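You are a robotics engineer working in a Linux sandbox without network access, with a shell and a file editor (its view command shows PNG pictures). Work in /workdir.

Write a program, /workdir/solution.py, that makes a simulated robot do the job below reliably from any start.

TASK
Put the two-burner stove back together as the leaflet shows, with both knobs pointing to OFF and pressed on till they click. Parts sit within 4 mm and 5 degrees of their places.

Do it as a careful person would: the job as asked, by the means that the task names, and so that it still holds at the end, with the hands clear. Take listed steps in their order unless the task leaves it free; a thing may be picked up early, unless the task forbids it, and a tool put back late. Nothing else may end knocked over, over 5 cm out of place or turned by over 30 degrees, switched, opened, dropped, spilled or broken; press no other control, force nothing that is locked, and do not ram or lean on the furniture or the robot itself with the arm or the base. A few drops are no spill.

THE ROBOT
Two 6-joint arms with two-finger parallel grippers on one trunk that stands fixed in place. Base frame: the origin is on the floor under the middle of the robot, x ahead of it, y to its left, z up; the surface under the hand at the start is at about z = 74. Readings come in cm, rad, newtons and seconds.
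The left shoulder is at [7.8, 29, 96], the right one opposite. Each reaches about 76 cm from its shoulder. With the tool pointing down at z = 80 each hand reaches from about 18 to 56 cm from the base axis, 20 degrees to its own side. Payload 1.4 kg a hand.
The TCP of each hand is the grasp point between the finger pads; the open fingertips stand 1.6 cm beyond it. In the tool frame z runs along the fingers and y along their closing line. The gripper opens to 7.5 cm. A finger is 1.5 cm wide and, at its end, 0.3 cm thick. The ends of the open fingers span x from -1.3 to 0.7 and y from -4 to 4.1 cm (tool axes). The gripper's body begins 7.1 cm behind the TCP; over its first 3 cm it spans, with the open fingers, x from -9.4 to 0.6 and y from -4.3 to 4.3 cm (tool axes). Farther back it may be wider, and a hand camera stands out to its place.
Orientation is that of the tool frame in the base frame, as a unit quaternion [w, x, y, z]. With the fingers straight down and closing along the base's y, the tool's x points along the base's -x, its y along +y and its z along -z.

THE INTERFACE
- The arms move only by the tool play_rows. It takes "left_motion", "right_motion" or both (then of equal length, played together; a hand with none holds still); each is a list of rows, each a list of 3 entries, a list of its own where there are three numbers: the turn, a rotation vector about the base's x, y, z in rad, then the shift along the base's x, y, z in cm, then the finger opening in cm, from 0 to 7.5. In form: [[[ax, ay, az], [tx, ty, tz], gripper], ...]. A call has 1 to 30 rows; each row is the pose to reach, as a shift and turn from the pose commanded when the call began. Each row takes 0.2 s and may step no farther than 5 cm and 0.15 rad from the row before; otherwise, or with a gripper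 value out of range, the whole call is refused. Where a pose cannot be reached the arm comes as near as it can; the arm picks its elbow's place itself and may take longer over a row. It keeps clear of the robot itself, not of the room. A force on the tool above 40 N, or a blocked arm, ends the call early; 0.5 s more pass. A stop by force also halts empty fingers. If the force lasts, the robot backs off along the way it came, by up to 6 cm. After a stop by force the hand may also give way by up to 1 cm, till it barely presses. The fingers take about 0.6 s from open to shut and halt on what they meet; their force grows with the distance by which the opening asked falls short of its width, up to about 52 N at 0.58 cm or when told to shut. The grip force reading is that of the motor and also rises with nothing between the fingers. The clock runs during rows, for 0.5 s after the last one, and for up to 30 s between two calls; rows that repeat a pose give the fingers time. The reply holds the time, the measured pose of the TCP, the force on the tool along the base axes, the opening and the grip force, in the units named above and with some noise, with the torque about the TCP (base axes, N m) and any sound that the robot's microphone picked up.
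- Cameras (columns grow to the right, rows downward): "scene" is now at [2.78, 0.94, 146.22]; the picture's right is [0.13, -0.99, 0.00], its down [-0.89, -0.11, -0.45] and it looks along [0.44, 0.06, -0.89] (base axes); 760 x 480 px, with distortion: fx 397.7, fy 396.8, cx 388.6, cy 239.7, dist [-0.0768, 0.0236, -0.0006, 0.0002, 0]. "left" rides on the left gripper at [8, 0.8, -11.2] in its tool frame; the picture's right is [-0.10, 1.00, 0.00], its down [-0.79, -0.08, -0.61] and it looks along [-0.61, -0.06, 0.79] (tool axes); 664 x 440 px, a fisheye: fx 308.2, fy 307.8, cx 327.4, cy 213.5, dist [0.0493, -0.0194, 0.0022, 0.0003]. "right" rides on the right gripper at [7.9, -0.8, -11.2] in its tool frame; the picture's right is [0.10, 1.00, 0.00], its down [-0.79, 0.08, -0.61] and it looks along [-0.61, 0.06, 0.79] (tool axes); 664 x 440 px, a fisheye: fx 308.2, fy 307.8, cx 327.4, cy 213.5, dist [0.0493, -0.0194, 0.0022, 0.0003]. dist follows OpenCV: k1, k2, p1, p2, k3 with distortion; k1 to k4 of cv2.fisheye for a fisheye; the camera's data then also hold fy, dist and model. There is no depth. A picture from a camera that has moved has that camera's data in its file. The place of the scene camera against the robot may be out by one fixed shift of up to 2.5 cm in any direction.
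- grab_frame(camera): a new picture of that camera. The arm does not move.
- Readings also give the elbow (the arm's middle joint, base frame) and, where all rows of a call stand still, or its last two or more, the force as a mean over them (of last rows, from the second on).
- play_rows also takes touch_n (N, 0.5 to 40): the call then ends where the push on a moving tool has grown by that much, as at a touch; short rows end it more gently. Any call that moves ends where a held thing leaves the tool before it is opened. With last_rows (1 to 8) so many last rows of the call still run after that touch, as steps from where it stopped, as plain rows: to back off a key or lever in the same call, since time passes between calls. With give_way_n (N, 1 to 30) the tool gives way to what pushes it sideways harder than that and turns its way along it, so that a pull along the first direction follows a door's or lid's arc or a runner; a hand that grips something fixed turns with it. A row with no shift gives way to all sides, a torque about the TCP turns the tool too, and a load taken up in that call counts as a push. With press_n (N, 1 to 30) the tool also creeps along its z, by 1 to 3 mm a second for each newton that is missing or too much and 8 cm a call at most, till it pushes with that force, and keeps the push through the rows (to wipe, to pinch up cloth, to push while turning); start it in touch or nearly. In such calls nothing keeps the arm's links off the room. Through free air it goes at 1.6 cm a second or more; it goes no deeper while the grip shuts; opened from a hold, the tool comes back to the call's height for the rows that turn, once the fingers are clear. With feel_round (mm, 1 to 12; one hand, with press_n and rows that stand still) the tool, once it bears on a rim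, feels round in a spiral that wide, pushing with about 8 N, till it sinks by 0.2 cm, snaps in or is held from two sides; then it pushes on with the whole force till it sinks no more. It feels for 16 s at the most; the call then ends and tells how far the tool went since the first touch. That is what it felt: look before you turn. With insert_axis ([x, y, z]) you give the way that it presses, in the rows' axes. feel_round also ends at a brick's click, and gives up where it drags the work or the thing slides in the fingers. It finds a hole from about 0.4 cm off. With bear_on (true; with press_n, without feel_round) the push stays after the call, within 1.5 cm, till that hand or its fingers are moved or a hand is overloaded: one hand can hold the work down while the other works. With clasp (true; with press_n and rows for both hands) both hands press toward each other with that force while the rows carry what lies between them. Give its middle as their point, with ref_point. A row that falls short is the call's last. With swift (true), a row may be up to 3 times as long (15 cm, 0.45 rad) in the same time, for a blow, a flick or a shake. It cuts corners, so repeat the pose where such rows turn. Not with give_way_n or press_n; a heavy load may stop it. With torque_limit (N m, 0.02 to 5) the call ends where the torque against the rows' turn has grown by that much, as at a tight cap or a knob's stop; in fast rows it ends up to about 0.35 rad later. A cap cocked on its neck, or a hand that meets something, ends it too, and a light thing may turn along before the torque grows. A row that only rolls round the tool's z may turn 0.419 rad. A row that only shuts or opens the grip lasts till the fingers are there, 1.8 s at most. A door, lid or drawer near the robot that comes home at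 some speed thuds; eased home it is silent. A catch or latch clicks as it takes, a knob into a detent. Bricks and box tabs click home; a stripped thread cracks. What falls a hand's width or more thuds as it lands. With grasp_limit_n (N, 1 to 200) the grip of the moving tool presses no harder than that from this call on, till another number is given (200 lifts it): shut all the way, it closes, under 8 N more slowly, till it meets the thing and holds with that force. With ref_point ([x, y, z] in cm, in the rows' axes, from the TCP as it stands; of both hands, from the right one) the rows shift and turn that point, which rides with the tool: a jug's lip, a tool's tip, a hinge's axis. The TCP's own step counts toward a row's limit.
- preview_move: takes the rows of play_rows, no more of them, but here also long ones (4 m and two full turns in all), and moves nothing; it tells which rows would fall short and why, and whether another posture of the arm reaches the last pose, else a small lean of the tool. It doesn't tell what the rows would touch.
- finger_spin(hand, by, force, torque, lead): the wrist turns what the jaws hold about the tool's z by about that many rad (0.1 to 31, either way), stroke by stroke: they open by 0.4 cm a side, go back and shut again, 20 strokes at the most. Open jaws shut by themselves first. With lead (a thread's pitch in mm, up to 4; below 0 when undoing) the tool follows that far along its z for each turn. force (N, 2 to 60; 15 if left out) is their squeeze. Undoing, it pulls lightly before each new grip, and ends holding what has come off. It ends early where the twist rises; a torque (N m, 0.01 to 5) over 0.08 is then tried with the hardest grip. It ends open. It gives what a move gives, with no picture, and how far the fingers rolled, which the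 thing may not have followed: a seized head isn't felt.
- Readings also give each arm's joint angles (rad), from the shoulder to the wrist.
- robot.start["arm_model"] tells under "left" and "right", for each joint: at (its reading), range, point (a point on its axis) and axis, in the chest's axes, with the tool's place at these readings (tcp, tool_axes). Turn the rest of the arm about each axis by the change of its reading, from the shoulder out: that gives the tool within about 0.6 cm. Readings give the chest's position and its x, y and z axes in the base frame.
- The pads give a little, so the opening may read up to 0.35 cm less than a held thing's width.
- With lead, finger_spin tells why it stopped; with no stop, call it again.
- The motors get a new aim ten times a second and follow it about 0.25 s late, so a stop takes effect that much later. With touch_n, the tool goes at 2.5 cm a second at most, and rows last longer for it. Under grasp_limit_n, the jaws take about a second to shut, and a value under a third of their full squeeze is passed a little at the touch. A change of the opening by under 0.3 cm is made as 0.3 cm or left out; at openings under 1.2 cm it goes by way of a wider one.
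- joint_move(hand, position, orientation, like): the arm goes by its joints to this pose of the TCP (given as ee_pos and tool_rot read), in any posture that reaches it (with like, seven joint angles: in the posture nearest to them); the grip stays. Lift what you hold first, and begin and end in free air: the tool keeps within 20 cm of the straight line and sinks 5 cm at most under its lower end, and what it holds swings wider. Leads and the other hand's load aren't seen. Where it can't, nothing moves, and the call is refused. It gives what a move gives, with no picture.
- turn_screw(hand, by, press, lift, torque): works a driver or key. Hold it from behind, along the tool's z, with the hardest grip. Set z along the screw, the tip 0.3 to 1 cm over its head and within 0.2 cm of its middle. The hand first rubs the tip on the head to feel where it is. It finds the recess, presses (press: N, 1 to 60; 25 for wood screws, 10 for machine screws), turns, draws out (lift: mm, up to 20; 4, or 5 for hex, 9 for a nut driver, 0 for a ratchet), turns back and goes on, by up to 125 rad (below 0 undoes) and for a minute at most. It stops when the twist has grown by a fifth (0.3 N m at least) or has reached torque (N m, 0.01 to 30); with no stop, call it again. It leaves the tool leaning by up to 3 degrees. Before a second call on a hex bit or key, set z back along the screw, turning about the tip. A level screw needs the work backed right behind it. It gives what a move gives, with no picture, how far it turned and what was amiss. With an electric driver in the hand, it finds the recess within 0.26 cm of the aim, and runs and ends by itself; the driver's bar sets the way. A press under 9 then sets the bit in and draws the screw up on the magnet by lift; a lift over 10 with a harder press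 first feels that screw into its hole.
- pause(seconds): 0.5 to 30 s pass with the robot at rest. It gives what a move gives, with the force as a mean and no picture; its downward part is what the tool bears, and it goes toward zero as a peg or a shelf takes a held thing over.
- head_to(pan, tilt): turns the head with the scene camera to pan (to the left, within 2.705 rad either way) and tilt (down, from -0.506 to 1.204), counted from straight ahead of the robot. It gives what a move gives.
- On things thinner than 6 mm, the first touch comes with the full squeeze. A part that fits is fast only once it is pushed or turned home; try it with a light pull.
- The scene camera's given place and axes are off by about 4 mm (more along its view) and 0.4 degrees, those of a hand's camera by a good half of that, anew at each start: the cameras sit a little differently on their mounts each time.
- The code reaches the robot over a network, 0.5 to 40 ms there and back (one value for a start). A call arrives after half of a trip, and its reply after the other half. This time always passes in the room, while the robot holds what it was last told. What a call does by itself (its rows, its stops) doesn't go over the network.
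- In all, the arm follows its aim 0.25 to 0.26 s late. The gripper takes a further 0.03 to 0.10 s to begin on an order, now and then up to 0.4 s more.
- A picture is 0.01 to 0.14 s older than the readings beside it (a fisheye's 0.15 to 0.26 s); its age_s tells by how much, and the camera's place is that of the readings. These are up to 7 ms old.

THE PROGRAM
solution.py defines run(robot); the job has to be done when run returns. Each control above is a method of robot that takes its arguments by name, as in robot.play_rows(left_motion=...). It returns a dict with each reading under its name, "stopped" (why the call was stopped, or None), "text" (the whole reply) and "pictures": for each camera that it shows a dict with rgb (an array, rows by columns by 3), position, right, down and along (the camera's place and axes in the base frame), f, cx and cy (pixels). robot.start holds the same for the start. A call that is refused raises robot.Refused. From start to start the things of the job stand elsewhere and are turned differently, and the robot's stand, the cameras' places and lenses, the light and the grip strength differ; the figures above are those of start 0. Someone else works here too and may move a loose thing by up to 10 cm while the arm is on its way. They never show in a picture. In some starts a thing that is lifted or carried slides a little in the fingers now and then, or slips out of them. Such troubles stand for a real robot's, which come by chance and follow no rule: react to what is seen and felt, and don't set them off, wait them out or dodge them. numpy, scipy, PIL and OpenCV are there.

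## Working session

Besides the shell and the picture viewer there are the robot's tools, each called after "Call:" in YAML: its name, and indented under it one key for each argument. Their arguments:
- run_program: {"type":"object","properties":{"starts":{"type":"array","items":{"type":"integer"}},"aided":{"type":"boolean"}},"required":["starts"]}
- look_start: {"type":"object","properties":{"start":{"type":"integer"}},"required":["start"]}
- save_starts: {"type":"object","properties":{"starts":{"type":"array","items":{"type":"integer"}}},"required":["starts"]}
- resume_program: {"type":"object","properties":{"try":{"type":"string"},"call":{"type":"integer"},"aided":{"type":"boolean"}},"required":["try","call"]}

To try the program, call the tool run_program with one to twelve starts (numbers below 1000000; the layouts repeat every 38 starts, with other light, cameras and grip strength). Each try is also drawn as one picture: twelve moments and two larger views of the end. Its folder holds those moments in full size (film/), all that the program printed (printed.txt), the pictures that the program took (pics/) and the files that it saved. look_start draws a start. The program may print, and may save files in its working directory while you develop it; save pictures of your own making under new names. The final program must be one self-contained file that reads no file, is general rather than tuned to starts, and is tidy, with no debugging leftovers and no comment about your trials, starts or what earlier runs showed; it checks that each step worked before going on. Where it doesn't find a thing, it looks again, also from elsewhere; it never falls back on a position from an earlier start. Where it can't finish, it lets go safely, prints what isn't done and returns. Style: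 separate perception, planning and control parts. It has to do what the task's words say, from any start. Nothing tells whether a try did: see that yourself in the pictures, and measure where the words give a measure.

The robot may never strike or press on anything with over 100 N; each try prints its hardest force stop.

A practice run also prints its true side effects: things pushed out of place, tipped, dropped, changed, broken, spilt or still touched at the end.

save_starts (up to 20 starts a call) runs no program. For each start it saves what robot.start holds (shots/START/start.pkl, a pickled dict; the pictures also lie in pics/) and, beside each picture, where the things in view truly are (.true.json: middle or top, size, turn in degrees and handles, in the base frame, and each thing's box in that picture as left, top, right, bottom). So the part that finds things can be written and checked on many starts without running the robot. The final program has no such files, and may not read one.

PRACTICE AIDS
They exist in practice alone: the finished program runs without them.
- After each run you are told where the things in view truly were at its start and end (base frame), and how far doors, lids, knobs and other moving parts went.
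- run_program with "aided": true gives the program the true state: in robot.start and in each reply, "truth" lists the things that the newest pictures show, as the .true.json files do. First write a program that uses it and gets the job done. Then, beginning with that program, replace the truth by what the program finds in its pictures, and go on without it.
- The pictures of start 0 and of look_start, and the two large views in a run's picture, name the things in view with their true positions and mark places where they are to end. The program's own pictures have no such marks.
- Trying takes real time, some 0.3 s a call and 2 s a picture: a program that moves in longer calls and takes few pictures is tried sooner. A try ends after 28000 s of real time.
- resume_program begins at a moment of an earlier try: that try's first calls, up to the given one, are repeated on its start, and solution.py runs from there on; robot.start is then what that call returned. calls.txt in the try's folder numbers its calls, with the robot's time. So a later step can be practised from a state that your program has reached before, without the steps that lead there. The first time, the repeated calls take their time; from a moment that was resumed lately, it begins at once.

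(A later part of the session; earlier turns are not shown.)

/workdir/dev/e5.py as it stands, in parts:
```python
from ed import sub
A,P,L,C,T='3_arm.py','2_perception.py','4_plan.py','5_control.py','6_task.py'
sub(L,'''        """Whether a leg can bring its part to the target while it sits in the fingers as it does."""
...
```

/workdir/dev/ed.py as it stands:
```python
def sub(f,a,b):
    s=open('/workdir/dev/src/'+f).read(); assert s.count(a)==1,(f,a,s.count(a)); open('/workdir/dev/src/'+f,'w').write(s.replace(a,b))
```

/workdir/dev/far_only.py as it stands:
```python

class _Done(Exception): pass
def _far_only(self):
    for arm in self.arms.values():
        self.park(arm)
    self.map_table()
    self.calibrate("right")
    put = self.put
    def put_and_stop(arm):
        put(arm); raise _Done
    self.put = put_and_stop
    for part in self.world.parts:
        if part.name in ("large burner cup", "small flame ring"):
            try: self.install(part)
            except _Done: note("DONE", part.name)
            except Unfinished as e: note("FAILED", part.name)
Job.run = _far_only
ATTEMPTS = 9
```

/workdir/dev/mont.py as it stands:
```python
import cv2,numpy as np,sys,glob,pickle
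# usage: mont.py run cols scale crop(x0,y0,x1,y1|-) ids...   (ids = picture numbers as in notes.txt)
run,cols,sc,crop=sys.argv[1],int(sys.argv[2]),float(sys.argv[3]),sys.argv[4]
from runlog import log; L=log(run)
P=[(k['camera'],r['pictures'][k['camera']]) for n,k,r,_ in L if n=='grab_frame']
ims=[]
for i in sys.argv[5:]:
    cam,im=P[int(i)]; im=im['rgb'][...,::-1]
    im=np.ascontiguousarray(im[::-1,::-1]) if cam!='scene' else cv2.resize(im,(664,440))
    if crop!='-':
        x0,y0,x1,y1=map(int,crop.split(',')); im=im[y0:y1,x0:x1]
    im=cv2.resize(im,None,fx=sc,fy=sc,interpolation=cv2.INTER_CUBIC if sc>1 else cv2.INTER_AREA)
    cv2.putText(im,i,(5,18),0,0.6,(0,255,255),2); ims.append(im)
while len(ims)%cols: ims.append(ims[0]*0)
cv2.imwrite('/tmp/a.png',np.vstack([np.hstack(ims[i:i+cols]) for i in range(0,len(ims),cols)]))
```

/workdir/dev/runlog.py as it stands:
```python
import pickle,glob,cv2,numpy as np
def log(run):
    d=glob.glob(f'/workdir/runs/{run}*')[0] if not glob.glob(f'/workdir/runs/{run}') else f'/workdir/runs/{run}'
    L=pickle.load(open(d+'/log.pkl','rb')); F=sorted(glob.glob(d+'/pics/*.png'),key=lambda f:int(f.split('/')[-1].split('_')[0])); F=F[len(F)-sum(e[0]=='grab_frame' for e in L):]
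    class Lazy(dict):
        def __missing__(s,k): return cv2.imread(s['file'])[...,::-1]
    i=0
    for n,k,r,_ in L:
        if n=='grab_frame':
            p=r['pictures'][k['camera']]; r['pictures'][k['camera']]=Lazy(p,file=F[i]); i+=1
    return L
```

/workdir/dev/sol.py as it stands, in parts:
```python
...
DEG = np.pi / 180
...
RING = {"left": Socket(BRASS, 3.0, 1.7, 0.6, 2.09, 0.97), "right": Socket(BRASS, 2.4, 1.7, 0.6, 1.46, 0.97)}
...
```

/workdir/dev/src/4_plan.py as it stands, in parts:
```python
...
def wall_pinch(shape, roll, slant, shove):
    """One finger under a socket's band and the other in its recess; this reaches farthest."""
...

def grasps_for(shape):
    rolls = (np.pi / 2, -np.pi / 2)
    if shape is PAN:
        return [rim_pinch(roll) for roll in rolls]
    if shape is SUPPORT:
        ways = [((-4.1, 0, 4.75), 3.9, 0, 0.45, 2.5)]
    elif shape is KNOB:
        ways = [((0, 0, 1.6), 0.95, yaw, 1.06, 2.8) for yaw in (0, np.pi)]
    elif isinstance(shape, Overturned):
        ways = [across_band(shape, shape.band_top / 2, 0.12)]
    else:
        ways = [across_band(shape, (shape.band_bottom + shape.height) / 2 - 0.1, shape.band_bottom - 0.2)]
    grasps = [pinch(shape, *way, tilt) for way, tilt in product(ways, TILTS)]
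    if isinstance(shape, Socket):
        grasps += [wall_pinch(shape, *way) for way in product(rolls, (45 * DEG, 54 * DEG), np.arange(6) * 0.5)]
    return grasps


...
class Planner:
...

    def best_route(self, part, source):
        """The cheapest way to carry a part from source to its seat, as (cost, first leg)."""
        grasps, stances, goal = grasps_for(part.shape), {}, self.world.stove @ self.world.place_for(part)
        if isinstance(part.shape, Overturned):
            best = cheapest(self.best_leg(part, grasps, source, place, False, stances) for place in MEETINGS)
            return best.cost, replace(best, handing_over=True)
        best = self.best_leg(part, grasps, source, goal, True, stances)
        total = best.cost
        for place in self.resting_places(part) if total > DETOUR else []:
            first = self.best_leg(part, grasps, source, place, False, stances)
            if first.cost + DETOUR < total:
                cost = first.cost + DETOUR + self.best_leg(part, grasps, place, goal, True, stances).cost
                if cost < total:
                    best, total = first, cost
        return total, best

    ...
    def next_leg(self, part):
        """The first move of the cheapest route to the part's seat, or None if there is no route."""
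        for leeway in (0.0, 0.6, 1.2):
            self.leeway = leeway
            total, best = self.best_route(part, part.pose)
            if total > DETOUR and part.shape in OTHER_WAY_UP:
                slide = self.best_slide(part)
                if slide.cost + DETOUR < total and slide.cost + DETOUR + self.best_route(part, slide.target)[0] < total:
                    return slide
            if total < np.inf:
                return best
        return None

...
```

Call:
run_program:
  starts: [244,54,130,206]
  aided: true

```text
start 244: the program ran to its end; ended at 492 s after 185 calls; force stops 0; side effects: none; picture: runs/037_start244/film.png
truly, at the start (base frame, cm): two-burner stove middle [49.5, -3.0, 77.7], turned -90.0 degrees; drip pan middle [46.5, 48.3, 75.0], turned -93.0 degrees; large burner cup middle [76.5, -30.7, 75.0], turned 168.0 degrees; large flame ring middle [58.3, 27.7, 75.3], turned -59.0 degrees; large burner cap middle [53.8, -34.7, 75.0], turned -158.0 degrees; pan support middle [63.5, 45.5, 77.0], turned -95.0 degrees; drip pan middle [43.3, -52.1, 75.0], turned -91.0 degrees; small burner cup middle [68.0, 31.1, 75.4], turned 30.0 degrees; small flame ring middle [75.6, -38.6, 74.8], turned -104.0 degrees; small burner cap middle [48.5, 31.0, 75.0], turned -95.0 degrees; pan support middle [62.1, -52.2, 77.0], turned -91.0 degrees; stove knob middle [39.4, 28.6, 75.5], turned -7.0 degrees; stove knob middle [37.4, -39.5, 75.5], turned -86.0 degrees; green stove tray middle [54.1, 40.9, 74.6], turned -95.0 degrees; blue stove tray middle [53.2, -46.7, 74.6], turned -91.0 degrees; roti cloth middle [55.6, 68.1, 75.3], its own corners [[48.0, 68.6, 74.1], [55.6, 72.8, 74.1], [68.2, 73.2, 74.1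], [56.9, 63.0, 74.1]], 30% lying open
truly, at the end (base frame, cm): two-burner stove middle [49.5, -3.0, 77.7], turned -90.0 degrees; drip pan middle [46.5, 48.3, 75.0], turned -93.0 degrees; large burner cup middle [39.5, 9.0, 81.2], turned 149.0 degrees; large flame ring middle [58.3, 27.7, 75.3], turned -59.0 degrees; large burner cap middle [53.9, -34.7, 75.0], turned -158.0 degrees; pan support middle [63.5, 45.5, 77.0], turned -95.0 degrees; drip pan middle [43.4, -52.0, 75.0], turned -91.0 degrees; small burner cup middle [68.0, 31.1, 75.4], turned 30.0 degrees; small flame ring middle [80.5, -38.9, 74.8], turned -111.0 degrees; small burner cap middle [48.5, 31.0, 75.0], turned -95.0 degrees; pan support middle [62.2, -52.2, 77.0], turned -91.0 degrees; stove knob middle [39.4, 28.6, 75.5], turned -7.0 degrees; stove knob middle [37.5, -39.5, 75.5], turned -86.0 degrees

start 54: the program ran to its end; ended at 233 s after 95 calls; force stops 0; side effects: none; picture: runs/037_start54/film.png
truly, at the start (base frame, cm): two-burner stove middle [49.5, -3.0, 77.7], turned -90.0 degrees; drip pan middle [46.5, 48.3, 75.0], turned -93.0 degrees; large burner cup middle [76.5, -30.7, 75.0], turned 168.0 degrees; large flame ring middle [58.3, 27.7, 75.3], turned -59.0 degrees; large burner cap middle [53.8, -34.7, 75.0], turned -158.0 degrees; pan support middle [63.5, 45.5, 77.0], turned -95.0 degrees; drip pan middle [43.3, -52.1, 75.0], turned -91.0 degrees; small burner cup middle [68.0, 31.1, 75.4], turned 30.0 degrees; small flame ring middle [75.6, -38.6, 74.8], turned -104.0 degrees; small burner cap middle [48.5, 31.0, 75.0], turned -95.0 degrees; pan support middle [62.1, -52.2, 77.0], turned -91.0 degrees; stove knob middle [39.4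, 28.6, 75.5], turned -7.0 degrees; stove knob middle [37.4, -39.5, 75.5], turned -86.0 degrees; green stove tray middle [54.1, 40.9, 74.6], turned -95.0 degrees; blue stove tray middle [53.2, -46.7, 74.6], turned -91.0 degrees; roti cloth middle [55.6, 68.1, 75.3], its own corners [[48.0, 68.6, 74.1], [55.6, 72.8, 74.1], [68.2, 73.2, 74.1], [56.9, 63.0, 74.1]], 30% lying open
truly, at the end (base frame, cm): two-burner stove middle [49.5, -3.0, 77.7], turned -90.0 degrees; drip pan middle [46.5, 48.3, 75.0], turned -93.0 degrees; large burner cup middle [39.6, 9.0, 81.2], turned 166.0 degrees; large flame ring middle [58.3, 27.7, 75.3], turned -59.0 degrees; large burner cap middle [53.6, -34.7, 75.0], turned -158.0 degrees; pan support middle [63.5, 45.5, 77.0], turned -95.0 degrees; drip pan middle [43.2, -52.1, 75.0], turned -91.0 degrees; small burner cup middle [68.0, 31.1, 75.4], turned 30.0 degrees; small flame ring middle [46.4, -3.0, 81.0], turned -74.0 degrees; small burner cap middle [48.5, 31.0, 75.0], turned -95.0 degrees; pan support middle [62.0, -52.2, 77.0], turned -91.0 degrees; stove knob middle [39.4, 28.6, 75.5], turned -7.0 degrees; stove knob middle [37.3, -39.6, 75.5], turned -86.0 degrees

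start 130: the program ran to its end; ended at 389 s after 129 calls; force stops 0; side effects: none; picture: runs/037_start130/film.png
truly, at the start (base frame, cm): two-burner stove middle [49.5, -3.0, 77.7], turned -90.0 degrees; drip pan middle [46.5, 48.3, 75.0], turned -93.0 degrees; large burner cup middle [76.5, -30.7, 75.0], turned 168.0 degrees; large flame ring middle [58.3, 27.7, 75.3], turned -59.0 degrees; large burner cap middle [53.8, -34.7, 75.0], turned -158.0 degrees; pan support middle [63.5, 45.5, 77.0], turned -95.0 degrees; drip pan middle [43.4, -52.0, 75.0], turned -91.0 degrees; small burner cup middle [68.0, 31.1, 75.4], turned 30.0 degrees; small flame ring middle [75.6, -38.5, 74.8], turned -104.0 degrees; small burner cap middle [48.5, 31.0, 75.0], turned -95.0 degrees; pan support middle [62.2, -52.2, 77.0], turned -91.0 degrees; stove knob middle [39.4, 28.6, 75.5], turned -7.0 degrees; stove knob middle [37.5, -39.5, 75.5], turned -86.0 degrees; green stove tray middle [54.1, 41.0, 74.6], turned -95.0 degrees; blue stove tray middle [53.2, -46.7, 74.6], turned -91.0 degrees; roti cloth middle [55.6, 68.1, 75.3], its own corners [[48.0, 68.6, 74.1], [55.6, 72.8, 74.1], [68.2, 73.2, 74.1], [56.9, 63.1, 74.1]], 30% lying open
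truly, at the end (base frame, cm): two-burner stove middle [49.5, -3.0, 77.7], turned -90.0 degrees; drip pan middle [46.5, 48.3, 75.0], turned -93.0 degrees; large burner cup middle [39.5, 8.9, 81.2], turned 166.0 degrees; large flame ring middle [58.3, 27.7, 75.3], turned -59.0 degrees; large burner cap middle [53.9, -34.7, 75.0], turned -158.0 degrees; pan support middle [63.5, 45.5, 77.0], turned -95.0 degrees; drip pan middle [43.4, -52.0, 75.0], turned -91.0 degrees; small burner cup middle [68.0, 31.1, 75.4], turned 30.0 degrees; small flame ring middle [81.3, -38.8, 74.8], turned -100.0 degrees; small burner cap middle [48.5, 31.0, 75.0], turned -95.0 degrees; pan support middle [62.6, -47.9, 77.0], turned -91.0 degrees; stove knob middle [39.4, 28.6, 75.5], turned -7.0 degrees; stove knob middle [37.5, -39.5, 75.5], turned -86.0 degrees

start 206: the program ran to its end; ended at 308 s after 121 calls; force stops 0; side effects: none; picture: runs/037_start206/film.png
truly, at the start (base frame, cm): two-burner stove middle [49.5, -3.0, 77.7], turned -90.0 degrees; drip pan middle [46.5, 48.3, 75.0], turned -93.0 degrees; large burner cup middle [76.5, -30.7, 75.0], turned 168.0 degrees; large flame ring middle [58.3, 27.7, 75.3], turned -59.0 degrees; large burner cap middle [53.8, -34.7, 75.0], turned -158.0 degrees; pan support middle [63.5, 45.5, 77.0], turned -95.0 degrees; drip pan middle [43.3, -52.1, 75.0], turned -91.0 degrees; small burner cup middle [68.0, 31.1, 75.4], turned 30.0 degrees; small flame ring middle [75.6, -38.6, 74.8], turned -104.0 degrees; small burner cap middle [48.5, 31.0, 75.0], turned -95.0 degrees; pan support middle [62.1, -52.2, 77.0], turned -91.0 degrees; stove knob middle [39.4, 28.6, 75.5], turned -7.0 degrees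; stove knob middle [37.4, -39.5, 75.5], turned -86.0 degrees; green stove tray middle [54.1, 40.9, 74.6], turned -95.0 degrees; blue stove tray middle [53.2, -46.7, 74.6], turned -91.0 degrees; roti cloth middle [55.6, 68.1, 75.3], its own corners [[48.0, 68.6, 74.1], [55.6, 72.8, 74.1], [68.2, 73.2, 74.1], [56.9, 63.0, 74.1]], 30% lying open
truly, at the end (base frame, cm): two-burner stove middle [49.5, -3.0, 77.7], turned -90.0 degrees; drip pan middle [46.5, 48.3, 75.0], turned -93.0 degrees; large burner cup middle [51.7, 9.0, 81.5], turned 156.0 degrees; large flame ring middle [58.3, 27.7, 75.3], turned -59.0 degrees; large burner cap middle [53.7, -34.7, 75.0], turned -158.0 degrees; pan support middle [63.5, 45.5, 77.0], turned -95.0 degrees; drip pan middle [43.2, -52.1, 75.0], turned -91.0 degrees; small burner cup middle [68.0, 31.1, 75.4], turned 30.0 degrees; small flame ring middle [39.4, 9.0, 81.0], turned -59.0 degrees; small burner cap middle [48.5, 31.0, 75.0], turned -95.0 degrees; pan support middle [62.0, -52.2, 77.0], turned -91.0 degrees; stove knob middle [39.4, 28.6, 75.5], turned -7.0 degrees; stove knob middle [37.3, -39.6, 75.5], turned -86.0 degrees
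```

```bash
cd /workdir/dev; for s in 244 54 130 206; do echo "### $s"; grep -a "== \|SETBACK\|at it\|grip \| seen\|shoved\|T large burner cup\|T small flame\|DONE\|FAILED\|!!" /workdir/runs/037_start$s/notes.txt | cut -c1-130 | head -44; done
```

```text
### 244
[16,4] == large burner cup right rest cost 11.46 tilt 45.00 w 1.18 1.50 yaws -0.02 104.88
[19,5]   seen [ 0.    0.    0.    0.43 -0.78 -0.5 ]
[19,5] == large burner cup right rest cost 12.97 tilt 45.00 w 1.18 2.00 yaws -0.02 -0.12
[23,6]   seen [ 0.    0.   -0.    0.05  0.29  0.09]
[26,7]   seen [ 0.    0.    0.   -0.03  0.66  0.02]
[28,7]   shoved [-0.05  0.27 -0.16 -0.12  0.01 -0.09]
[30,7] == large burner cup right rest cost 10.18 tilt 45.00 w 1.18 0.00 yaws 14.98 -0.12
[33,8]       T large burner cup [78.6, -30.7, 75.0] 0
[33,8]   seen [ 0.    0.   -0.    0.11 -0.15 -0.01]
[36,9]   seen [ 0.    0.    0.    0.06  0.07 -0.1 ]
[38,9]   at it [-0.26  0.02  0.06  0.03  0.02  0.  ]
[39,9]   grip width 1.16 1.18
[42,10]       T large burner cup [78.3, -30.6, 77.0] 2
[46,11]       T large burner cup [39.4, 8.8, 83.7] 1
[54,12]       T large burner cup [39.5, 9.0, 81.2] 0
[54,12] DONE large burner cup
[54,12] == small flame ring right rest cost 6.99 tilt 52.00 w 4.80 0.00 yaws -0.01 29.88
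[58,13]   seen [ 0.    0.   -0.    0.76 -0.3  -0.6 ]
[61,14]   seen [ 0.    0.    0.    0.96 -0.36 -0.54]
[61,14] == small flame ring right rest cost 15.76 tilt 45.00 w 1.44 2.00 yaws -0.01 -45.12
[64,15]   seen [ 0.    0.   -0.   -0.5  -0.23 -0.  ]
[67,16]   seen [ 0.    0.   -0.   -0.51 -0.05 -0.16]
[69,16]    !! play_rows stopped in row 6 (right hand): the force on the tool changed by as much as was asked []
[69,16]   shoved [-0.08 -0.95 -0.09 -2.35 -0.05  0.32]
[71,16] == small flame ring right rest cost 17.99 tilt 54.00 w 1.44 2.50 yaws -0.01 -45.12
[74,17]   seen [ 0.    0.    0.   -1.92 -0.01  0.11]
[74,17] == small flame ring right rest cost 8.80 tilt 52.00 w 4.80 0.00 yaws -0.01 29.88
[77,18]   seen [ 0.    0.    0.    0.22 -0.09  0.01]
[81,19]   seen [ 0.    0.   -0.    0.39  0.06  0.06]
[81,19] == small flame ring right rest cost 15.61 tilt 45.00 w 1.44 2.00 yaws -0.01 -45.12
[84,20]   seen [ 0.    0.    0.   -0.46 -0.23 -0.  ]
[87,21]   seen [ 0.    0.    0.   -0.46 -0.09 -0.15]
[89,21]   shoved [-0.14  0.31  0.06 -0.1  -0.02  0.02]
[91,21] == small flame ring right rest cost 17.84 tilt 54.00 w 1.44 2.50 yaws -0.01 -45.12
[94,22]       T small flame ring [77.7, -38.6, 74.8] 0
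[94,22]   seen [ 0.    0.   -0.    0.27  0.05 -0.01]
[97,23]   seen [ 0.    0.    0.    0.13 -0.02 -0.1 ]
[99,23]   shoved [-0.15  0.08  0.03 -0.01 -0.02  0.09]
[101,23] == small flame ring right rest cost 15.03 tilt 54.00 w 1.44 0.00 yaws -0.01 -45.12
[104,24]       T small flame ring [80.5, -38.6, 74.8] 0
[104,24]   seen [ 0.    0.   -0.    0.48  0.19 -0.15]
[107,25]   seen [ 0.    0.    0.    0.42  0.33 -0.02]
[109,25]   at it [ 0.09 -0.16  0.06  0.03 -0.02  0.17]
[110,25]   grip width 1.42 1.44
### 54
[16,4] == large burner cup right rest cost 10.61 tilt 45.00 w 1.18 0.00 yaws -15.27 104.52
[19,5]   seen [ 0.    0.   -0.    0.4  -0.82 -0.68]
[19,5] == large burner cup right rest cost 12.93 tilt 45.00 w 1.18 1.50 yaws -0.27 -0.48
[23,6]   seen [ 0.    0.   -0.    0.09  0.39  0.23]
[26,7]   seen [ 0.    0.    0.   -0.05  0.69  0.16]
[28,7]   shoved [-0.15  0.01 -0.16 -0.04  0.09  0.06]
[30,7] == large burner cup right rest cost 10.56 tilt 45.00 w 1.18 0.50 yaws -0.27 104.52
[34,8]       T large burner cup [77.9, -30.7, 75.0] 0
[34,8]   seen [ 0.    0.    0.    0.02 -0.23  0.02]
[37,9]   seen [ 0.    0.    0.   -0.04 -0.52 -0.06]
[39,9]   shoved [ 0.01  0.29  0.17 -0.09  0.03 -0.06]
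[41,9] == large burner cup right rest cost 9.90 tilt 45.00 w 1.18 0.00 yaws -0.27 -0.48
[45,10]       T large burner cup [78.4, -30.7, 75.0] 0
[45,10]   seen [ 0.    0.    0.   -0.05  0.22  0.13]
[48,11]   seen [ 0.    0.    0.   -0.08  0.42  0.08]
[50,11]   at it [ 0.13 -0.01  0.04  0.04 -0.03  0.03]
[51,11]   grip width 1.11 1.18
[54,12]       T large burner cup [78.1, -30.7, 77.2] 3
[58,13]       T large burner cup [39.3, 8.7, 83.6] 4
[67,14]       T large burner cup [39.6, 9.0, 81.2] 0
[67,14] DONE large burner cup
[67,14] == small flame ring right rest cost 7.05 tilt 52.00 w 4.80 0.00 yaws -0.00 29.52
[71,15]   seen [ 0.    0.    0.    0.69 -0.3  -0.65]
[74,16]   seen [ 0.    0.    0.    0.87 -0.43 -0.53]
[77,16]   at it [ 0.02  0.16 -0.07 -0.01  0.07 -0.1 ]
[78,16]   grip width 4.64 4.80
[81,17]       T small flame ring [74.8, -38.3, 76.9] 1
[85,18]       T small flame ring [45.9, -3.4, 83.9] 1
[93,19]       T small flame ring [46.4, -3.0, 81.0] 0
[93,19] DONE small flame ring
### 130
[16,4] == large burner cup right rest cost 7.55 tilt 52.00 w 5.80 0.00 yaws 0.02 44.96
[19,5]   seen [ 0.    0.   -0.    0.79 -0.69 -0.5 ]
[19,5] == large burner cup right rest cost 11.86 tilt 45.00 w 1.18 1.50 yaws 0.02 -0.04
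[22,6]   seen [ 0.    0.   -0.   -0.07  0.14  0.09]
[26,7]   seen [ 0.    0.   -0.   -0.12  0.27 -0.01]
[28,7]   shoved [ 0.12 -0.01 -0.06 -0.03  0.04 -0.04]
[30,7] == large burner cup right rest cost 10.21 tilt 45.00 w 1.18 0.00 yaws 0.02 -0.04
[33,8]       T large burner cup [78.3, -30.7, 75.0] 0
[33,8]   seen [0.   0.   0.   0.33 0.05 0.11]
[36,9]   seen [0.   0.   0.   0.28 0.12 0.  ]
[38,9]   at it [-0.12  0.03  0.11  0.02 -0.01 -0.03]
[39,9]   grip width 1.15 1.18
[42,10]       T large burner cup [78.2, -30.7, 77.2] 4
[46,11]       T large burner cup [39.2, 8.8, 84.0] 4
[55,12]       T large burner cup [39.5, 8.9, 81.2] 0
[55,12] DONE large burner cup
[55,12] == small flame ring right rest cost 7.12 tilt 52.00 w 4.80 0.00 yaws -0.00 44.96
[59,13]   seen [ 0.    0.    0.    0.86 -0.45 -0.67]
[62,14]   seen [ 0.    0.    0.    1.09 -0.48 -0.46]
[62,14] == small flame ring right rest cost 15.25 tilt 45.00 w 1.44 2.00 yaws -0.00 -45.04
[65,15]   seen [ 0.    0.   -0.   -0.4  -0.11 -0.04]
[69,16]   seen [ 0.    0.   -0.   -0.46  0.1  -0.2 ]
[72,16]   shoved [ 0.15  0.24  0.28 -0.16 -0.05 -0.04]
[74,16] == small flame ring right rest cost 17.71 tilt 54.00 w 1.44 2.50 yaws -0.00 -45.04
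[77,17]       T small flame ring [77.6, -38.6, 74.8] 0
[77,17]   seen [ 0.    0.    0.    0.19 -0.2   0.05]
[80,18]   seen [ 0.    0.   -0.    0.12 -0.12 -0.07]
[82,18]   shoved [ 0.08  0.27  0.17  0.02 -0.02 -0.19]
[84,18] == small flame ring right rest cost 14.64 tilt 54.00 w 1.44 0.00 yaws -0.00 -45.04
[87,19]       T small flame ring [80.6, -38.6, 74.8] 0
[87,19]   seen [ 0.    0.   -0.    0.43  0.18 -0.03]
[90,20]   seen [ 0.    0.   -0.    0.42  0.33  0.04]
[92,20]   at it [ 0.17  0.17  0.14 -0.04  0.03  0.09]
[93,20]   grip width 1.40 1.44
[96,21]       T small flame ring [80.1, -38.6, 75.6] 36
[100,22]       T small flame ring [39.1, -14.6, 82.8] 35
[100,22] SETBACK it doesn't sit in the fingers as it should 1.03
[115,23]       T small flame ring [81.3, -38.8, 74.8] 0
[115,23] == small flame ring right rest cost 12.47 tilt 54.00 w 1.44 0.00 yaws -15.01 89.96
[119,24]   seen [ 0.    0.    0.    0.52 -0.57 -0.75]
[128,27] FAILED small flame ring
### 206
[16,4] == large burner cup right rest cost 11.54 tilt 45.00 w 1.18 1.50 yaws 15.01 -0.35
[19,5]   seen [ 0.    0.    0.   -0.06 -0.14 -0.56]
[22,6]   seen [ 0.    0.   -0.   -0.05 -0.07 -0.54]
[24,6]   shoved [ 0.1  -0.29  0.32  0.1  -0.04  0.01]
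[26,6] == large burner cup right rest cost 10.89 tilt 45.00 w 1.18 1.00 yaws 15.01 -0.35
[29,7]   seen [ 0.    0.   -0.    0.13 -0.34  0.13]
[32,8]   seen [ 0.    0.   -0.    0.08 -0.06  0.01]
[34,8]   shoved [-0.25 -0.1   0.19 -0.01  0.16 -0.02]
[36,8] == large burner cup right rest cost 9.43 tilt 45.00 w 1.18 0.00 yaws 15.01 -0.35
[39,9]       T large burner cup [79.0, -30.1, 75.0] 0
[39,9]   seen [ 0.    0.    0.    0.04 -0.31  0.14]
[42,10]   seen [ 0.    0.   -0.   -0.03 -0.01 -0.  ]
[44,10]   at it [-0.21 -0.17  0.37  0.05  0.04 -0.05]
[45,10]   grip width 1.09 1.18
[48,11]       T large burner cup [78.7, -30.0, 77.4] 4
[52,12]       T large burner cup [39.3, 8.7, 83.8] 5
[54,12]    !! play_rows stopped in row 3 (right hand): the held thing left the tool []
[54,12] SETBACK stopped in row 3 (right hand): the held thing left the tool; the commanded pose  0.00
[61,13]       T large burner cup [43.1, 6.8, 81.2] 0
[61,13] == large burner cup left final cost 0.64 tilt 15.00 w 5.80 0.00 yaws -29.78 -30.35
[65,14]   seen [ 0.    0.    0.    0.24  0.38 -1.17]
[65,14] == large burner cup left final cost 6.30 tilt 21.00 w 5.80 0.00 yaws -44.78 -0.35
[68,15]   seen [ 0.    0.   -0.   -0.04 -0.04  0.08]
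[71,16]   seen [ 0.    0.   -0.   -0.07 -0.04 -0.02]
[73,16]   at it [ 0.12 -0.03 -0.18  0.04  0.05 -0.02]
[74,16]   grip width 5.69 5.80
[77,17]       T large burner cup [42.9, 6.7, 83.8] 0
[80,18]       T large burner cup [51.5, 8.1, 90.3] 1
[84,19]       T large burner cup [51.6, 9.1, 83.1] 1
[87,20]       T large burner cup [51.7, 9.0, 81.6] 1
[92,21] DONE large burner cup
[92,21] == small flame ring right rest cost 7.00 tilt 52.00 w 4.80 0.00 yaws -0.00 44.65
[98,22]   seen [ 0.    0.   -0.    0.23 -0.24 -0.57]
[101,23]   seen [ 0.    0.   -0.    0.35 -0.37 -0.6 ]
[103,23]   at it [ 0.29  0.09 -0.08  0.03  0.04  0.14]
[104,23]   grip width 4.64 4.80
[107,24]       T small flame ring [74.9, -38.4, 77.0] 1
[111,25]       T small flame ring [39.2, 8.6, 84.0] 1
[119,26]       T small flame ring [39.4, 9.0, 81.0] 0
[119,26] DONE small flame ring
```

```bash
cd /workdir/dev; grep -a "== \|SETBACK\|at it\|grip \| seen\|shoved\|T small flame\|DONE\|FAILED\|!!\|follow\|no route" /workdir/runs/037_start244/notes.txt | cut -c1-130 | awk '{split(substr($1,2),x,","); if (x[1]>=109) print}' | head -40; echo; grep -a "== \|SETBACK\|at it\|grip \| seen\|shoved\|T small flame\|DONE\|FAILED\|!!\|follow\|no route\|in hand" /workdir/runs/037_start130/notes.txt | cut -c1-130 | awk '{split(substr($1,2),x,","); if (x[1]>=92) print}' | head -30; python mont.py 037_start130 2 1.0 - 16 18 20 21
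```

```text
[109,25]   at it [ 0.09 -0.16  0.06  0.03 -0.02  0.17]
[110,25]   grip width 1.42 1.44
[113,26]       T small flame ring [80.0, -38.6, 75.6] 36
[113,26]   follow Socket [ 0.09 11.67 -1.63 -0.53 -0.24 -0.76] 0.13 0.66
[113,26] SETBACK it doesn't sit in the fingers as it should 1.06
[126,27] == small flame ring right rest cost 12.29 tilt 54.00 w 1.44 0.00 yaws -15.06 89.88
[130,28]   seen [ 0.    0.    0.    0.98 -0.82 -0.64]
[134,29]   follow Socket [-0.01  0.89  0.01 -0.09 -0.11  0.08] 0.68 0.75
[134,29]   seen [ 0.    0.    0.    0.93 -0.95 -0.61]
[136,29]   at it [ 0.32  0.02 -0.05 -0.1  -0.01 -0.03]
[137,29]   grip width 1.39 1.44
[140,30]       T small flame ring [79.6, -38.7, 75.6] 37
[140,30]   follow Socket [ 3.44 22.05  2.1  -0.89  0.35 -1.09] 0.45 0.61
[144,31]       T small flame ring [39.5, -15.7, 82.6] 36
[144,31]   follow Socket [-13.58  -0.96  -0.73   0.16  -0.57  -0.74] 0.19 0.54
[144,31] SETBACK it doesn't sit in the fingers as it should 1.06
[157,32] == small flame ring right rest cost 13.31 tilt 54.00 w 1.44 0.00 yaws -0.04 -30.12
[161,33]   seen [ 0.    0.    0.    0.89 -0.38 -0.75]
[165,34]   follow Socket [-0.78  1.25  0.   -0.   -0.02  0.02] 0.70 0.81
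[165,34]   seen [ 0.    0.   -0.    0.84 -0.43 -0.71]
[167,34]   at it [-0.04 -0.16  0.03  0.02 -0.    0.1 ]
[168,34]   grip width 1.42 1.44
[171,35]   follow Socket [ 0.45 11.26 -1.53 -0.51 -0.2  -0.75] 0.13 0.66
[171,35] SETBACK it doesn't sit in the fingers as it should 1.06
[185,36] FAILED small flame ring

[92,20]   at it [ 0.17  0.17  0.14 -0.04  0.03  0.09]
[93,20]   grip width 1.40 1.44
[96,21]       T small flame ring [80.1, -38.6, 75.6] 36
[96,21]   follow Socket [-1.28 25.27 -0.83 -1.09 -0.22 -1.21] 0.40 0.63
[96,21]   in hand [ 0.   -0.    0.    0.24 -0.    0.32]
[100,22]       T small flame ring [39.1, -14.6, 82.8] 35
[100,22]   follow Socket [ 3.54  1.58 -1.18 -0.3   0.14 -0.45] 0.12 0.65
[100,22] SETBACK it doesn't sit in the fingers as it should 1.03
[115,23]       T small flame ring [81.3, -38.8, 74.8] 0
[115,23] == small flame ring right rest cost 12.47 tilt 54.00 w 1.44 0.00 yaws -15.01 89.96
[119,24]   seen [ 0.    0.    0.    0.52 -0.57 -0.75]
[119,24] no route for small flame ring [ 80.74 -38.12  73.73]
[122,25] no route for small flame ring [ 81.04 -37.78  74.09]
[125,26] no route for small flame ring [ 81.21 -37.78  74.  ]
[128,27] no route for small flame ring [ 81.12 -37.92  74.01]
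[128,27] FAILED small flame ring
```

View /tmp/a.png

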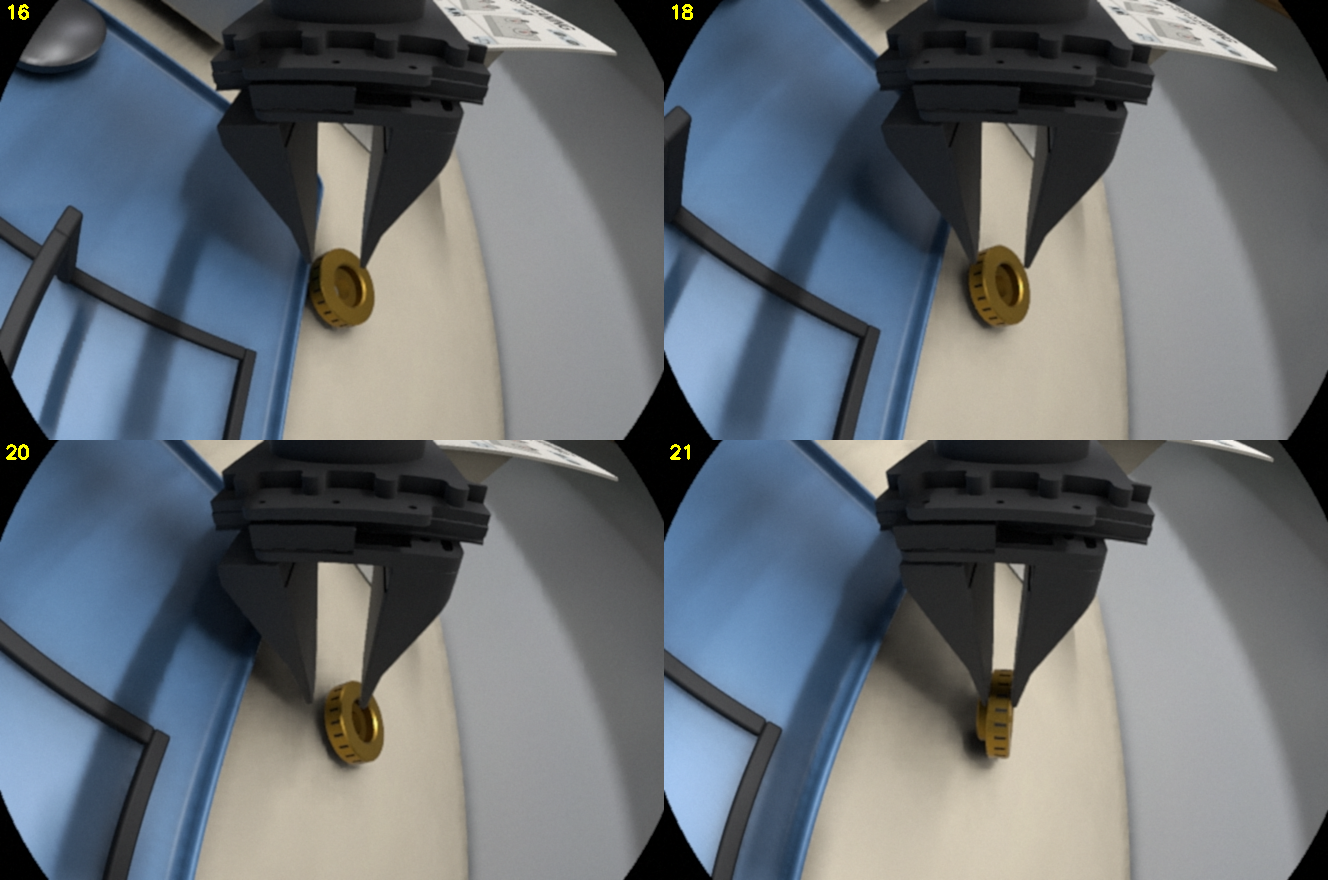

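```bash
cd /workdir/dev; for d in /workdir/runs/0[23]*; do [ -f $d/notes.txt ] && awk -v n=$(basename $d) '/== /{if(l)print n,l; l=""; if ($0 ~ /tilt (45|54)\.00 w 1\.[0-9]+ /) l=$3" "$5" "$11" "$13" "$14} l&&/grip width/{l=l" grip "$4} l&&/SETBACK/{l=l" SETBACK "$3" "$4" "$5} END{if(l)print n,l}' $d/notes.txt; done | grep grip | awk '{k=$3" "$4" "($6>0); t[k]++; if ($0~/SETBACK/) f[k]++} END{for(k in t) print k, t[k], f[k]+0}'; for d in /workdir/runs/0[23]*; do [ -f $d/notes.txt ] && awk -v n=$(basename $d) '/== /{if(l)print n,l; l=""; if ($0 ~ /tilt (48|52)\.00 w /) l=$3" "$5" "$11" "$9} l&&/grip width/{l=l" grip "$4} l&&/SETBACK/{l=l" SETBACK "$3" "$4" "$5" "$6" "$7} END{if(l)print n,l}' $d/notes.txt; done | grep "grip\|SETB" | awk '$5>7.5 || /SETBACK/'
```

```text
ring 54.00 0 5 4
cup 45.00 0 20 3
cup 45.00 1 7 4
cup 54.00 0 2 0
ring 45.00 0 1 0
ring 45.00 1 5 3
022_start41 small cap 52.00 7.64 SETBACK it isn't where it was
032_start130 small ring 52.00 8.57 grip 4.65
033_start153 large cup 48.00 3.71 grip 5.68 SETBACK it has turned too far
033_start163 large cup 48.00 5.02 grip 5.61 SETBACK it has turned too far
```

```bash
cd /workdir/dev; cat > /tmp/e.py <<'EOF'
from ed import sub
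sub('4_plan.py', '''def grasps_for(shape):
''', '''def grasps_for(shape, shoving):
''')
sub('4_plan.py', '''        grasps += [wall_pinch(shape, *way) for way in product(rolls, (45 * DEG, 54 * DEG), np.arange(6) * 0.5)]
''', '''        slants = (45 * DEG,) if shape in RING.values() else (45 * DEG, 54 * DEG)    # a ring swings in a flatter pinch
        grasps += [wall_pinch(shape, *way) for way in product(rolls, slants, np.arange(6 if shoving else 1) * 0.5)]
''')
sub('4_plan.py', '''    def best_route(self, part, source):
''', '''    def best_route(self, part, source, shoving=False):
''')
sub('4_plan.py', '''grasps_for(part.shape), {}, self.world.stove''', '''grasps_for(part.shape, shoving), {}, self.world.stove''')
sub('4_plan.py', '''        for leeway in (0.0, 0.6, 1.2):
            self.leeway = leeway
            total, best = self.best_route(part, part.pose)
''', '''        for shoving, leeway in product((False, True), (0.0, 0.6, 1.2)):
            self.leeway = leeway
            total, best = self.best_route(part, part.pose, shoving)
''')
EOF
PYTHONPATH=. python /tmp/e.py; sed -i 's/ATTEMPTS = 9/ATTEMPTS = 12/' far_only.py; ./build.sh far_only.py; awk 'length>120' src/*.py | grep -v "note("
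```

```text
(no output)
```

Call:
run_program:
  starts: [244,130,282,320,358,396]
  aided: true

```text
start 244: the program ran to its end; ended at 356 s after 135 calls; force stops 0; side effects: none; picture: runs/038_start244/film.png
truly, at the start (base frame, cm): two-burner stove middle [49.5, -3.0, 77.7], turned -90.0 degrees; drip pan middle [46.5, 48.3, 75.0], turned -93.0 degrees; large burner cup middle [76.5, -30.7, 75.0], turned 168.0 degrees; large flame ring middle [58.3, 27.7, 75.3], turned -59.0 degrees; large burner cap middle [53.8, -34.7, 75.0], turned -158.0 degrees; pan support middle [63.5, 45.5, 77.0], turned -95.0 degrees; drip pan middle [43.3, -52.1, 75.0], turned -91.0 degrees; small burner cup middle [68.0, 31.1, 75.4], turned 30.0 degrees; small flame ring middle [75.6, -38.6, 74.8], turned -104.0 degrees; small burner cap middle [48.5, 31.0, 75.0], turned -95.0 degrees; pan support middle [62.1, -52.2, 77.0], turned -91.0 degrees; stove knob middle [39.4, 28.6, 75.5], turned -7.0 degrees; stove knob middle [37.4, -39.5, 75.5], turned -86.0 degrees; green stove tray middle [54.1, 40.9, 74.6], turned -95.0 degrees; blue stove tray middle [53.2, -46.7, 74.6], turned -91.0 degrees; roti cloth middle [55.6, 68.1, 75.3], its own corners [[48.0, 68.6, 74.1], [55.6, 72.8, 74.1], [68.2, 73.2, 74.1], [56.9, 63.0, 74.1]], 30% lying open
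truly, at the end (base frame, cm): two-burner stove middle [49.5, -3.0, 77.7], turned -90.0 degrees; drip pan middle [46.5, 48.3, 75.0], turned -93.0 degrees; large burner cup middle [51.9, 9.0, 81.5], turned 168.0 degrees; large flame ring middle [58.3, 27.7, 75.3], turned -59.0 degrees; large burner cap middle [53.9, -34.7, 75.0], turned -158.0 degrees; pan support middle [63.5, 45.5, 77.0], turned -95.0 degrees; drip pan middle [43.4, -52.0, 75.0], turned -91.0 degrees; small burner cup middle [68.0, 31.1, 75.4], turned 30.0 degrees; small flame ring middle [39.7, -15.3, 81.0], turned -159.0 degrees; small burner cap middle [48.5, 31.0, 75.0], turned -95.0 degrees; pan support middle [62.2, -52.2, 77.0], turned -91.0 degrees; stove knob middle [39.4, 28.6, 75.5], turned -7.0 degrees; stove knob middle [37.5, -39.5, 75.5], turned -86.0 degrees

start 130: the program ran to its end; ended at 291 s after 80 calls; force stops 0; side effects: none; picture: runs/038_start130/film.png
truly, at the start (base frame, cm): two-burner stove middle [49.5, -3.0, 77.7], turned -90.0 degrees; drip pan middle [46.5, 48.3, 75.0], turned -93.0 degrees; large burner cup middle [76.5, -30.7, 75.0], turned 168.0 degrees; large flame ring middle [58.3, 27.7, 75.3], turned -59.0 degrees; large burner cap middle [53.8, -34.7, 75.0], turned -158.0 degrees; pan support middle [63.5, 45.5, 77.0], turned -95.0 degrees; drip pan middle [43.4, -52.0, 75.0], turned -91.0 degrees; small burner cup middle [68.0, 31.1, 75.4], turned 30.0 degrees; small flame ring middle [75.6, -38.5, 74.8], turned -104.0 degrees; small burner cap middle [48.5, 31.0, 75.0], turned -95.0 degrees; pan support middle [62.2, -52.2, 77.0], turned -91.0 degrees; stove knob middle [39.4, 28.6, 75.5], turned -7.0 degrees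; stove knob middle [37.5, -39.5, 75.5], turned -86.0 degrees; green stove tray middle [54.1, 41.0, 74.6], turned -95.0 degrees; blue stove tray middle [53.2, -46.7, 74.6], turned -91.0 degrees; roti cloth middle [55.6, 68.1, 75.3], its own corners [[48.0, 68.6, 74.1], [55.6, 72.8, 74.1], [68.2, 73.2, 74.1], [56.9, 63.1, 74.1]], 30% lying open
truly, at the end (base frame, cm): two-burner stove middle [49.5, -3.0, 77.7], turned -90.0 degrees; drip pan middle [46.5, 48.3, 75.0], turned -93.0 degrees; large burner cup middle [82.0, -31.7, 75.0], turned 168.0 degrees; large flame ring middle [58.3, 27.7, 75.3], turned -59.0 degrees; large burner cap middle [53.6, -34.7, 75.0], turned -158.0 degrees; pan support middle [63.5, 45.5, 77.0], turned -95.0 degrees; drip pan middle [43.2, -52.1, 75.0], turned -91.0 degrees; small burner cup middle [68.0, 31.1, 75.4], turned 30.0 degrees; small flame ring middle [39.5, 8.9, 81.0], turned -59.0 degrees; small burner cap middle [48.5, 31.0, 75.0], turned -95.0 degrees; pan support middle [62.0, -52.1, 77.0], turned -91.0 degrees; stove knob middle [39.4, 28.6, 75.5], turned -7.0 degrees; stove knob middle [37.3, -39.6, 75.5], turned -86.0 degrees

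start 282: the program ran to its end; ended at 307 s after 83 calls; force stops 0; side effects: none; picture: runs/038_start282/film.png
truly, at the start (base frame, cm): two-burner stove middle [49.5, -3.0, 77.7], turned -90.0 degrees; drip pan middle [46.5, 48.3, 75.0], turned -93.0 degrees; large burner cup middle [76.5, -30.7, 75.0], turned 168.0 degrees; large flame ring middle [58.3, 27.7, 75.3], turned -59.0 degrees; large burner cap middle [53.8, -34.7, 75.0], turned -158.0 degrees; pan support middle [63.5, 45.5, 77.0], turned -95.0 degrees; drip pan middle [43.4, -52.0, 75.0], turned -91.0 degrees; small burner cup middle [68.0, 31.1, 75.4], turned 30.0 degrees; small flame ring middle [75.6, -38.5, 74.8], turned -104.0 degrees; small burner cap middle [48.5, 31.0, 75.0], turned -95.0 degrees; pan support middle [62.2, -52.2, 77.0], turned -91.0 degrees; stove knob middle [39.4, 28.6, 75.5], turned -7.0 degrees; stove knob middle [37.5, -39.5, 75.5], turned -86.0 degrees; green stove tray middle [54.1, 41.0, 74.6], turned -95.0 degrees; blue stove tray middle [53.2, -46.7, 74.6], turned -91.0 degrees; roti cloth middle [55.6, 68.1, 75.3], its own corners [[48.0, 68.6, 74.1], [55.6, 72.8, 74.1], [68.2, 73.2, 74.1], [56.9, 63.1, 74.1]], 30% lying open
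truly, at the end (base frame, cm): two-burner stove middle [49.5, -3.0, 77.7], turned -90.0 degrees; drip pan middle [46.5, 48.3, 75.0], turned -93.0 degrees; large burner cup middle [83.4, -25.7, 75.0], turned 168.0 degrees; large flame ring middle [58.3, 27.7, 75.3], turned -59.0 degrees; large burner cap middle [53.7, -34.7, 75.0], turned -158.0 degrees; pan support middle [63.5, 45.5, 77.0], turned -95.0 degrees; drip pan middle [43.2, -52.1, 75.0], turned -91.0 degrees; small burner cup middle [68.0, 31.1, 75.4], turned 30.0 degrees; small flame ring middle [39.7, 9.1, 81.0], turned -58.0 degrees; small burner cap middle [48.5, 31.0, 75.0], turned -95.0 degrees; pan support middle [62.0, -52.1, 77.0], turned -91.0 degrees; stove knob middle [39.4, 28.6, 75.5], turned -7.0 degrees; stove knob middle [37.3, -39.6, 75.5], turned -86.0 degrees

start 320: the program ran to its end; ended at 246 s after 94 calls; force stops 0; side effects: none; picture: runs/038_start320/film.png
truly, at the start (base frame, cm): two-burner stove middle [49.5, -3.0, 77.7], turned -90.0 degrees; drip pan middle [46.5, 48.3, 75.0], turned -93.0 degrees; large burner cup middle [76.5, -30.7, 75.0], turned 168.0 degrees; large flame ring middle [58.3, 27.7, 75.3], turned -59.0 degrees; large burner cap middle [53.8, -34.7, 75.0], turned -158.0 degrees; pan support middle [63.5, 45.5, 77.0], turned -95.0 degrees; drip pan middle [43.4, -52.0, 75.0], turned -91.0 degrees; small burner cup middle [68.0, 31.1, 75.4], turned 30.0 degrees; small flame ring middle [75.6, -38.5, 74.8], turned -104.0 degrees; small burner cap middle [48.5, 31.0, 75.0], turned -95.0 degrees; pan support middle [62.2, -52.2, 77.0], turned -91.0 degrees; stove knob middle [39.4, 28.6, 75.5], turned -7.0 degrees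; stove knob middle [37.5, -39.5, 75.5], turned -86.0 degrees; green stove tray middle [54.1, 41.0, 74.6], turned -95.0 degrees; blue stove tray middle [53.2, -46.7, 74.6], turned -91.0 degrees; roti cloth middle [55.6, 68.1, 75.3], its own corners [[48.0, 68.6, 74.1], [55.6, 72.8, 74.1], [68.2, 73.2, 74.1], [56.9, 63.1, 74.1]], 30% lying open
truly, at the end (base frame, cm): two-burner stove middle [49.5, -3.0, 77.7], turned -90.0 degrees; drip pan middle [46.5, 48.3, 75.0], turned -93.0 degrees; large burner cup middle [39.3, 9.2, 81.2], turned -114.0 degrees; large flame ring middle [58.3, 27.7, 75.3], turned -59.0 degrees; large burner cap middle [53.6, -34.7, 75.0], turned -158.0 degrees; pan support middle [63.5, 45.5, 77.0], turned -95.0 degrees; drip pan middle [43.2, -52.1, 75.0], turned -91.0 degrees; small burner cup middle [68.0, 31.1, 75.4], turned 30.0 degrees; small flame ring middle [46.5, -3.1, 81.0], turned -74.0 degrees; small burner cap middle [48.5, 31.0, 75.0], turned -95.0 degrees; pan support middle [62.0, -52.1, 77.0], turned -91.0 degrees; stove knob middle [39.4, 28.6, 75.5], turned -7.0 degrees; stove knob middle [37.3, -39.6, 75.5], turned -86.0 degrees

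start 358: the program ran to its end; ended at 603 s after 151 calls; force stops 0; side effects: none; picture: runs/038_start358/film.png
truly, at the start (base frame, cm): two-burner stove middle [49.5, -3.0, 77.7], turned -90.0 degrees; drip pan middle [46.5, 48.3, 75.0], turned -93.0 degrees; large burner cup middle [76.5, -30.7, 75.0], turned 168.0 degrees; large flame ring middle [58.3, 27.7, 75.3], turned -59.0 degrees; large burner cap middle [53.8, -34.7, 75.0], turned -158.0 degrees; pan support middle [63.5, 45.5, 77.0], turned -95.0 degrees; drip pan middle [43.4, -52.0, 75.0], turned -91.0 degrees; small burner cup middle [68.0, 31.1, 75.4], turned 30.0 degrees; small flame ring middle [75.6, -38.5, 74.8], turned -104.0 degrees; small burner cap middle [48.5, 31.0, 75.0], turned -95.0 degrees; pan support middle [62.2, -52.2, 77.0], turned -91.0 degrees; stove knob middle [39.4, 28.6, 75.5], turned -7.0 degrees; stove knob middle [37.5, -39.5, 75.5], turned -86.0 degrees; green stove tray middle [54.1, 41.0, 74.6], turned -95.0 degrees; blue stove tray middle [53.2, -46.7, 74.6], turned -91.0 degrees; roti cloth middle [55.6, 68.1, 75.3], its own corners [[48.0, 68.6, 74.1], [55.6, 72.8, 74.1], [68.2, 73.2, 74.1], [56.9, 63.1, 74.1]], 30% lying open
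truly, at the end (base frame, cm): two-burner stove middle [49.5, -3.0, 77.7], turned -90.0 degrees; drip pan middle [46.5, 48.3, 75.0], turned -93.0 degrees; large burner cup middle [39.9, 9.0, 81.2], turned 169.0 degrees; large flame ring middle [58.3, 27.7, 75.3], turned -59.0 degrees; large burner cap middle [53.9, -34.7, 75.0], turned -158.0 degrees; pan support middle [63.5, 45.5, 77.0], turned -95.0 degrees; drip pan middle [43.4, -52.0, 75.0], turned -91.0 degrees; small burner cup middle [68.0, 31.1, 75.4], turned 30.0 degrees; small flame ring middle [75.6, -38.5, 74.8], turned -104.0 degrees; small burner cap middle [48.5, 31.0, 75.0], turned -95.0 degrees; pan support middle [62.2, -52.2, 77.0], turned -91.0 degrees; stove knob middle [39.4, 28.6, 75.5], turned -7.0 degrees; stove knob middle [37.5, -39.5, 75.5], turned -86.0 degrees

start 396: the program ran to its end; ended at 145 s after 67 calls; force stops 0; side effects: none; picture: runs/038_start396/film.png
truly, at the start (base frame, cm): two-burner stove middle [49.5, -3.0, 77.7], turned -90.0 degrees; drip pan middle [46.5, 48.3, 75.0], turned -93.0 degrees; large burner cup middle [76.5, -30.7, 75.0], turned 168.0 degrees; large flame ring middle [58.3, 27.7, 75.3], turned -59.0 degrees; large burner cap middle [53.8, -34.7, 75.0], turned -158.0 degrees; pan support middle [63.5, 45.5, 77.0], turned -95.0 degrees; drip pan middle [43.3, -52.1, 75.0], turned -91.0 degrees; small burner cup middle [68.0, 31.1, 75.4], turned 30.0 degrees; small flame ring middle [75.6, -38.6, 74.8], turned -104.0 degrees; small burner cap middle [48.5, 31.0, 75.0], turned -95.0 degrees; pan support middle [62.1, -52.2, 77.0], turned -91.0 degrees; stove knob middle [39.4, 28.6, 75.5], turned -7.0 degrees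; stove knob middle [37.4, -39.5, 75.5], turned -86.0 degrees; green stove tray middle [54.1, 40.9, 74.6], turned -95.0 degrees; blue stove tray middle [53.2, -46.7, 74.6], turned -91.0 degrees; roti cloth middle [55.6, 68.1, 75.3], its own corners [[48.0, 68.6, 74.1], [55.6, 72.8, 74.1], [68.2, 73.2, 74.1], [56.9, 63.0, 74.1]], 30% lying open
truly, at the end (base frame, cm): two-burner stove middle [49.5, -3.0, 77.7], turned -90.0 degrees; drip pan middle [46.5, 48.3, 75.0], turned -93.0 degrees; large burner cup middle [39.5, 9.0, 81.2], turned -147.0 degrees; large flame ring middle [58.3, 27.7, 75.3], turned -59.0 degrees; large burner cap middle [53.7, -34.7, 75.0], turned -158.0 degrees; pan support middle [63.5, 45.5, 77.0], turned -95.0 degrees; drip pan middle [43.2, -52.1, 75.0], turned -91.0 degrees; small burner cup middle [68.0, 31.1, 75.4], turned 30.0 degrees; small flame ring middle [46.3, -3.1, 81.0], turned -73.0 degrees; small burner cap middle [48.5, 31.0, 75.0], turned -95.0 degrees; pan support middle [62.0, -52.2, 77.0], turned -91.0 degrees; stove knob middle [39.4, 28.6, 75.5], turned -7.0 degrees; stove knob middle [37.3, -39.6, 75.5], turned -86.0 degrees
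```

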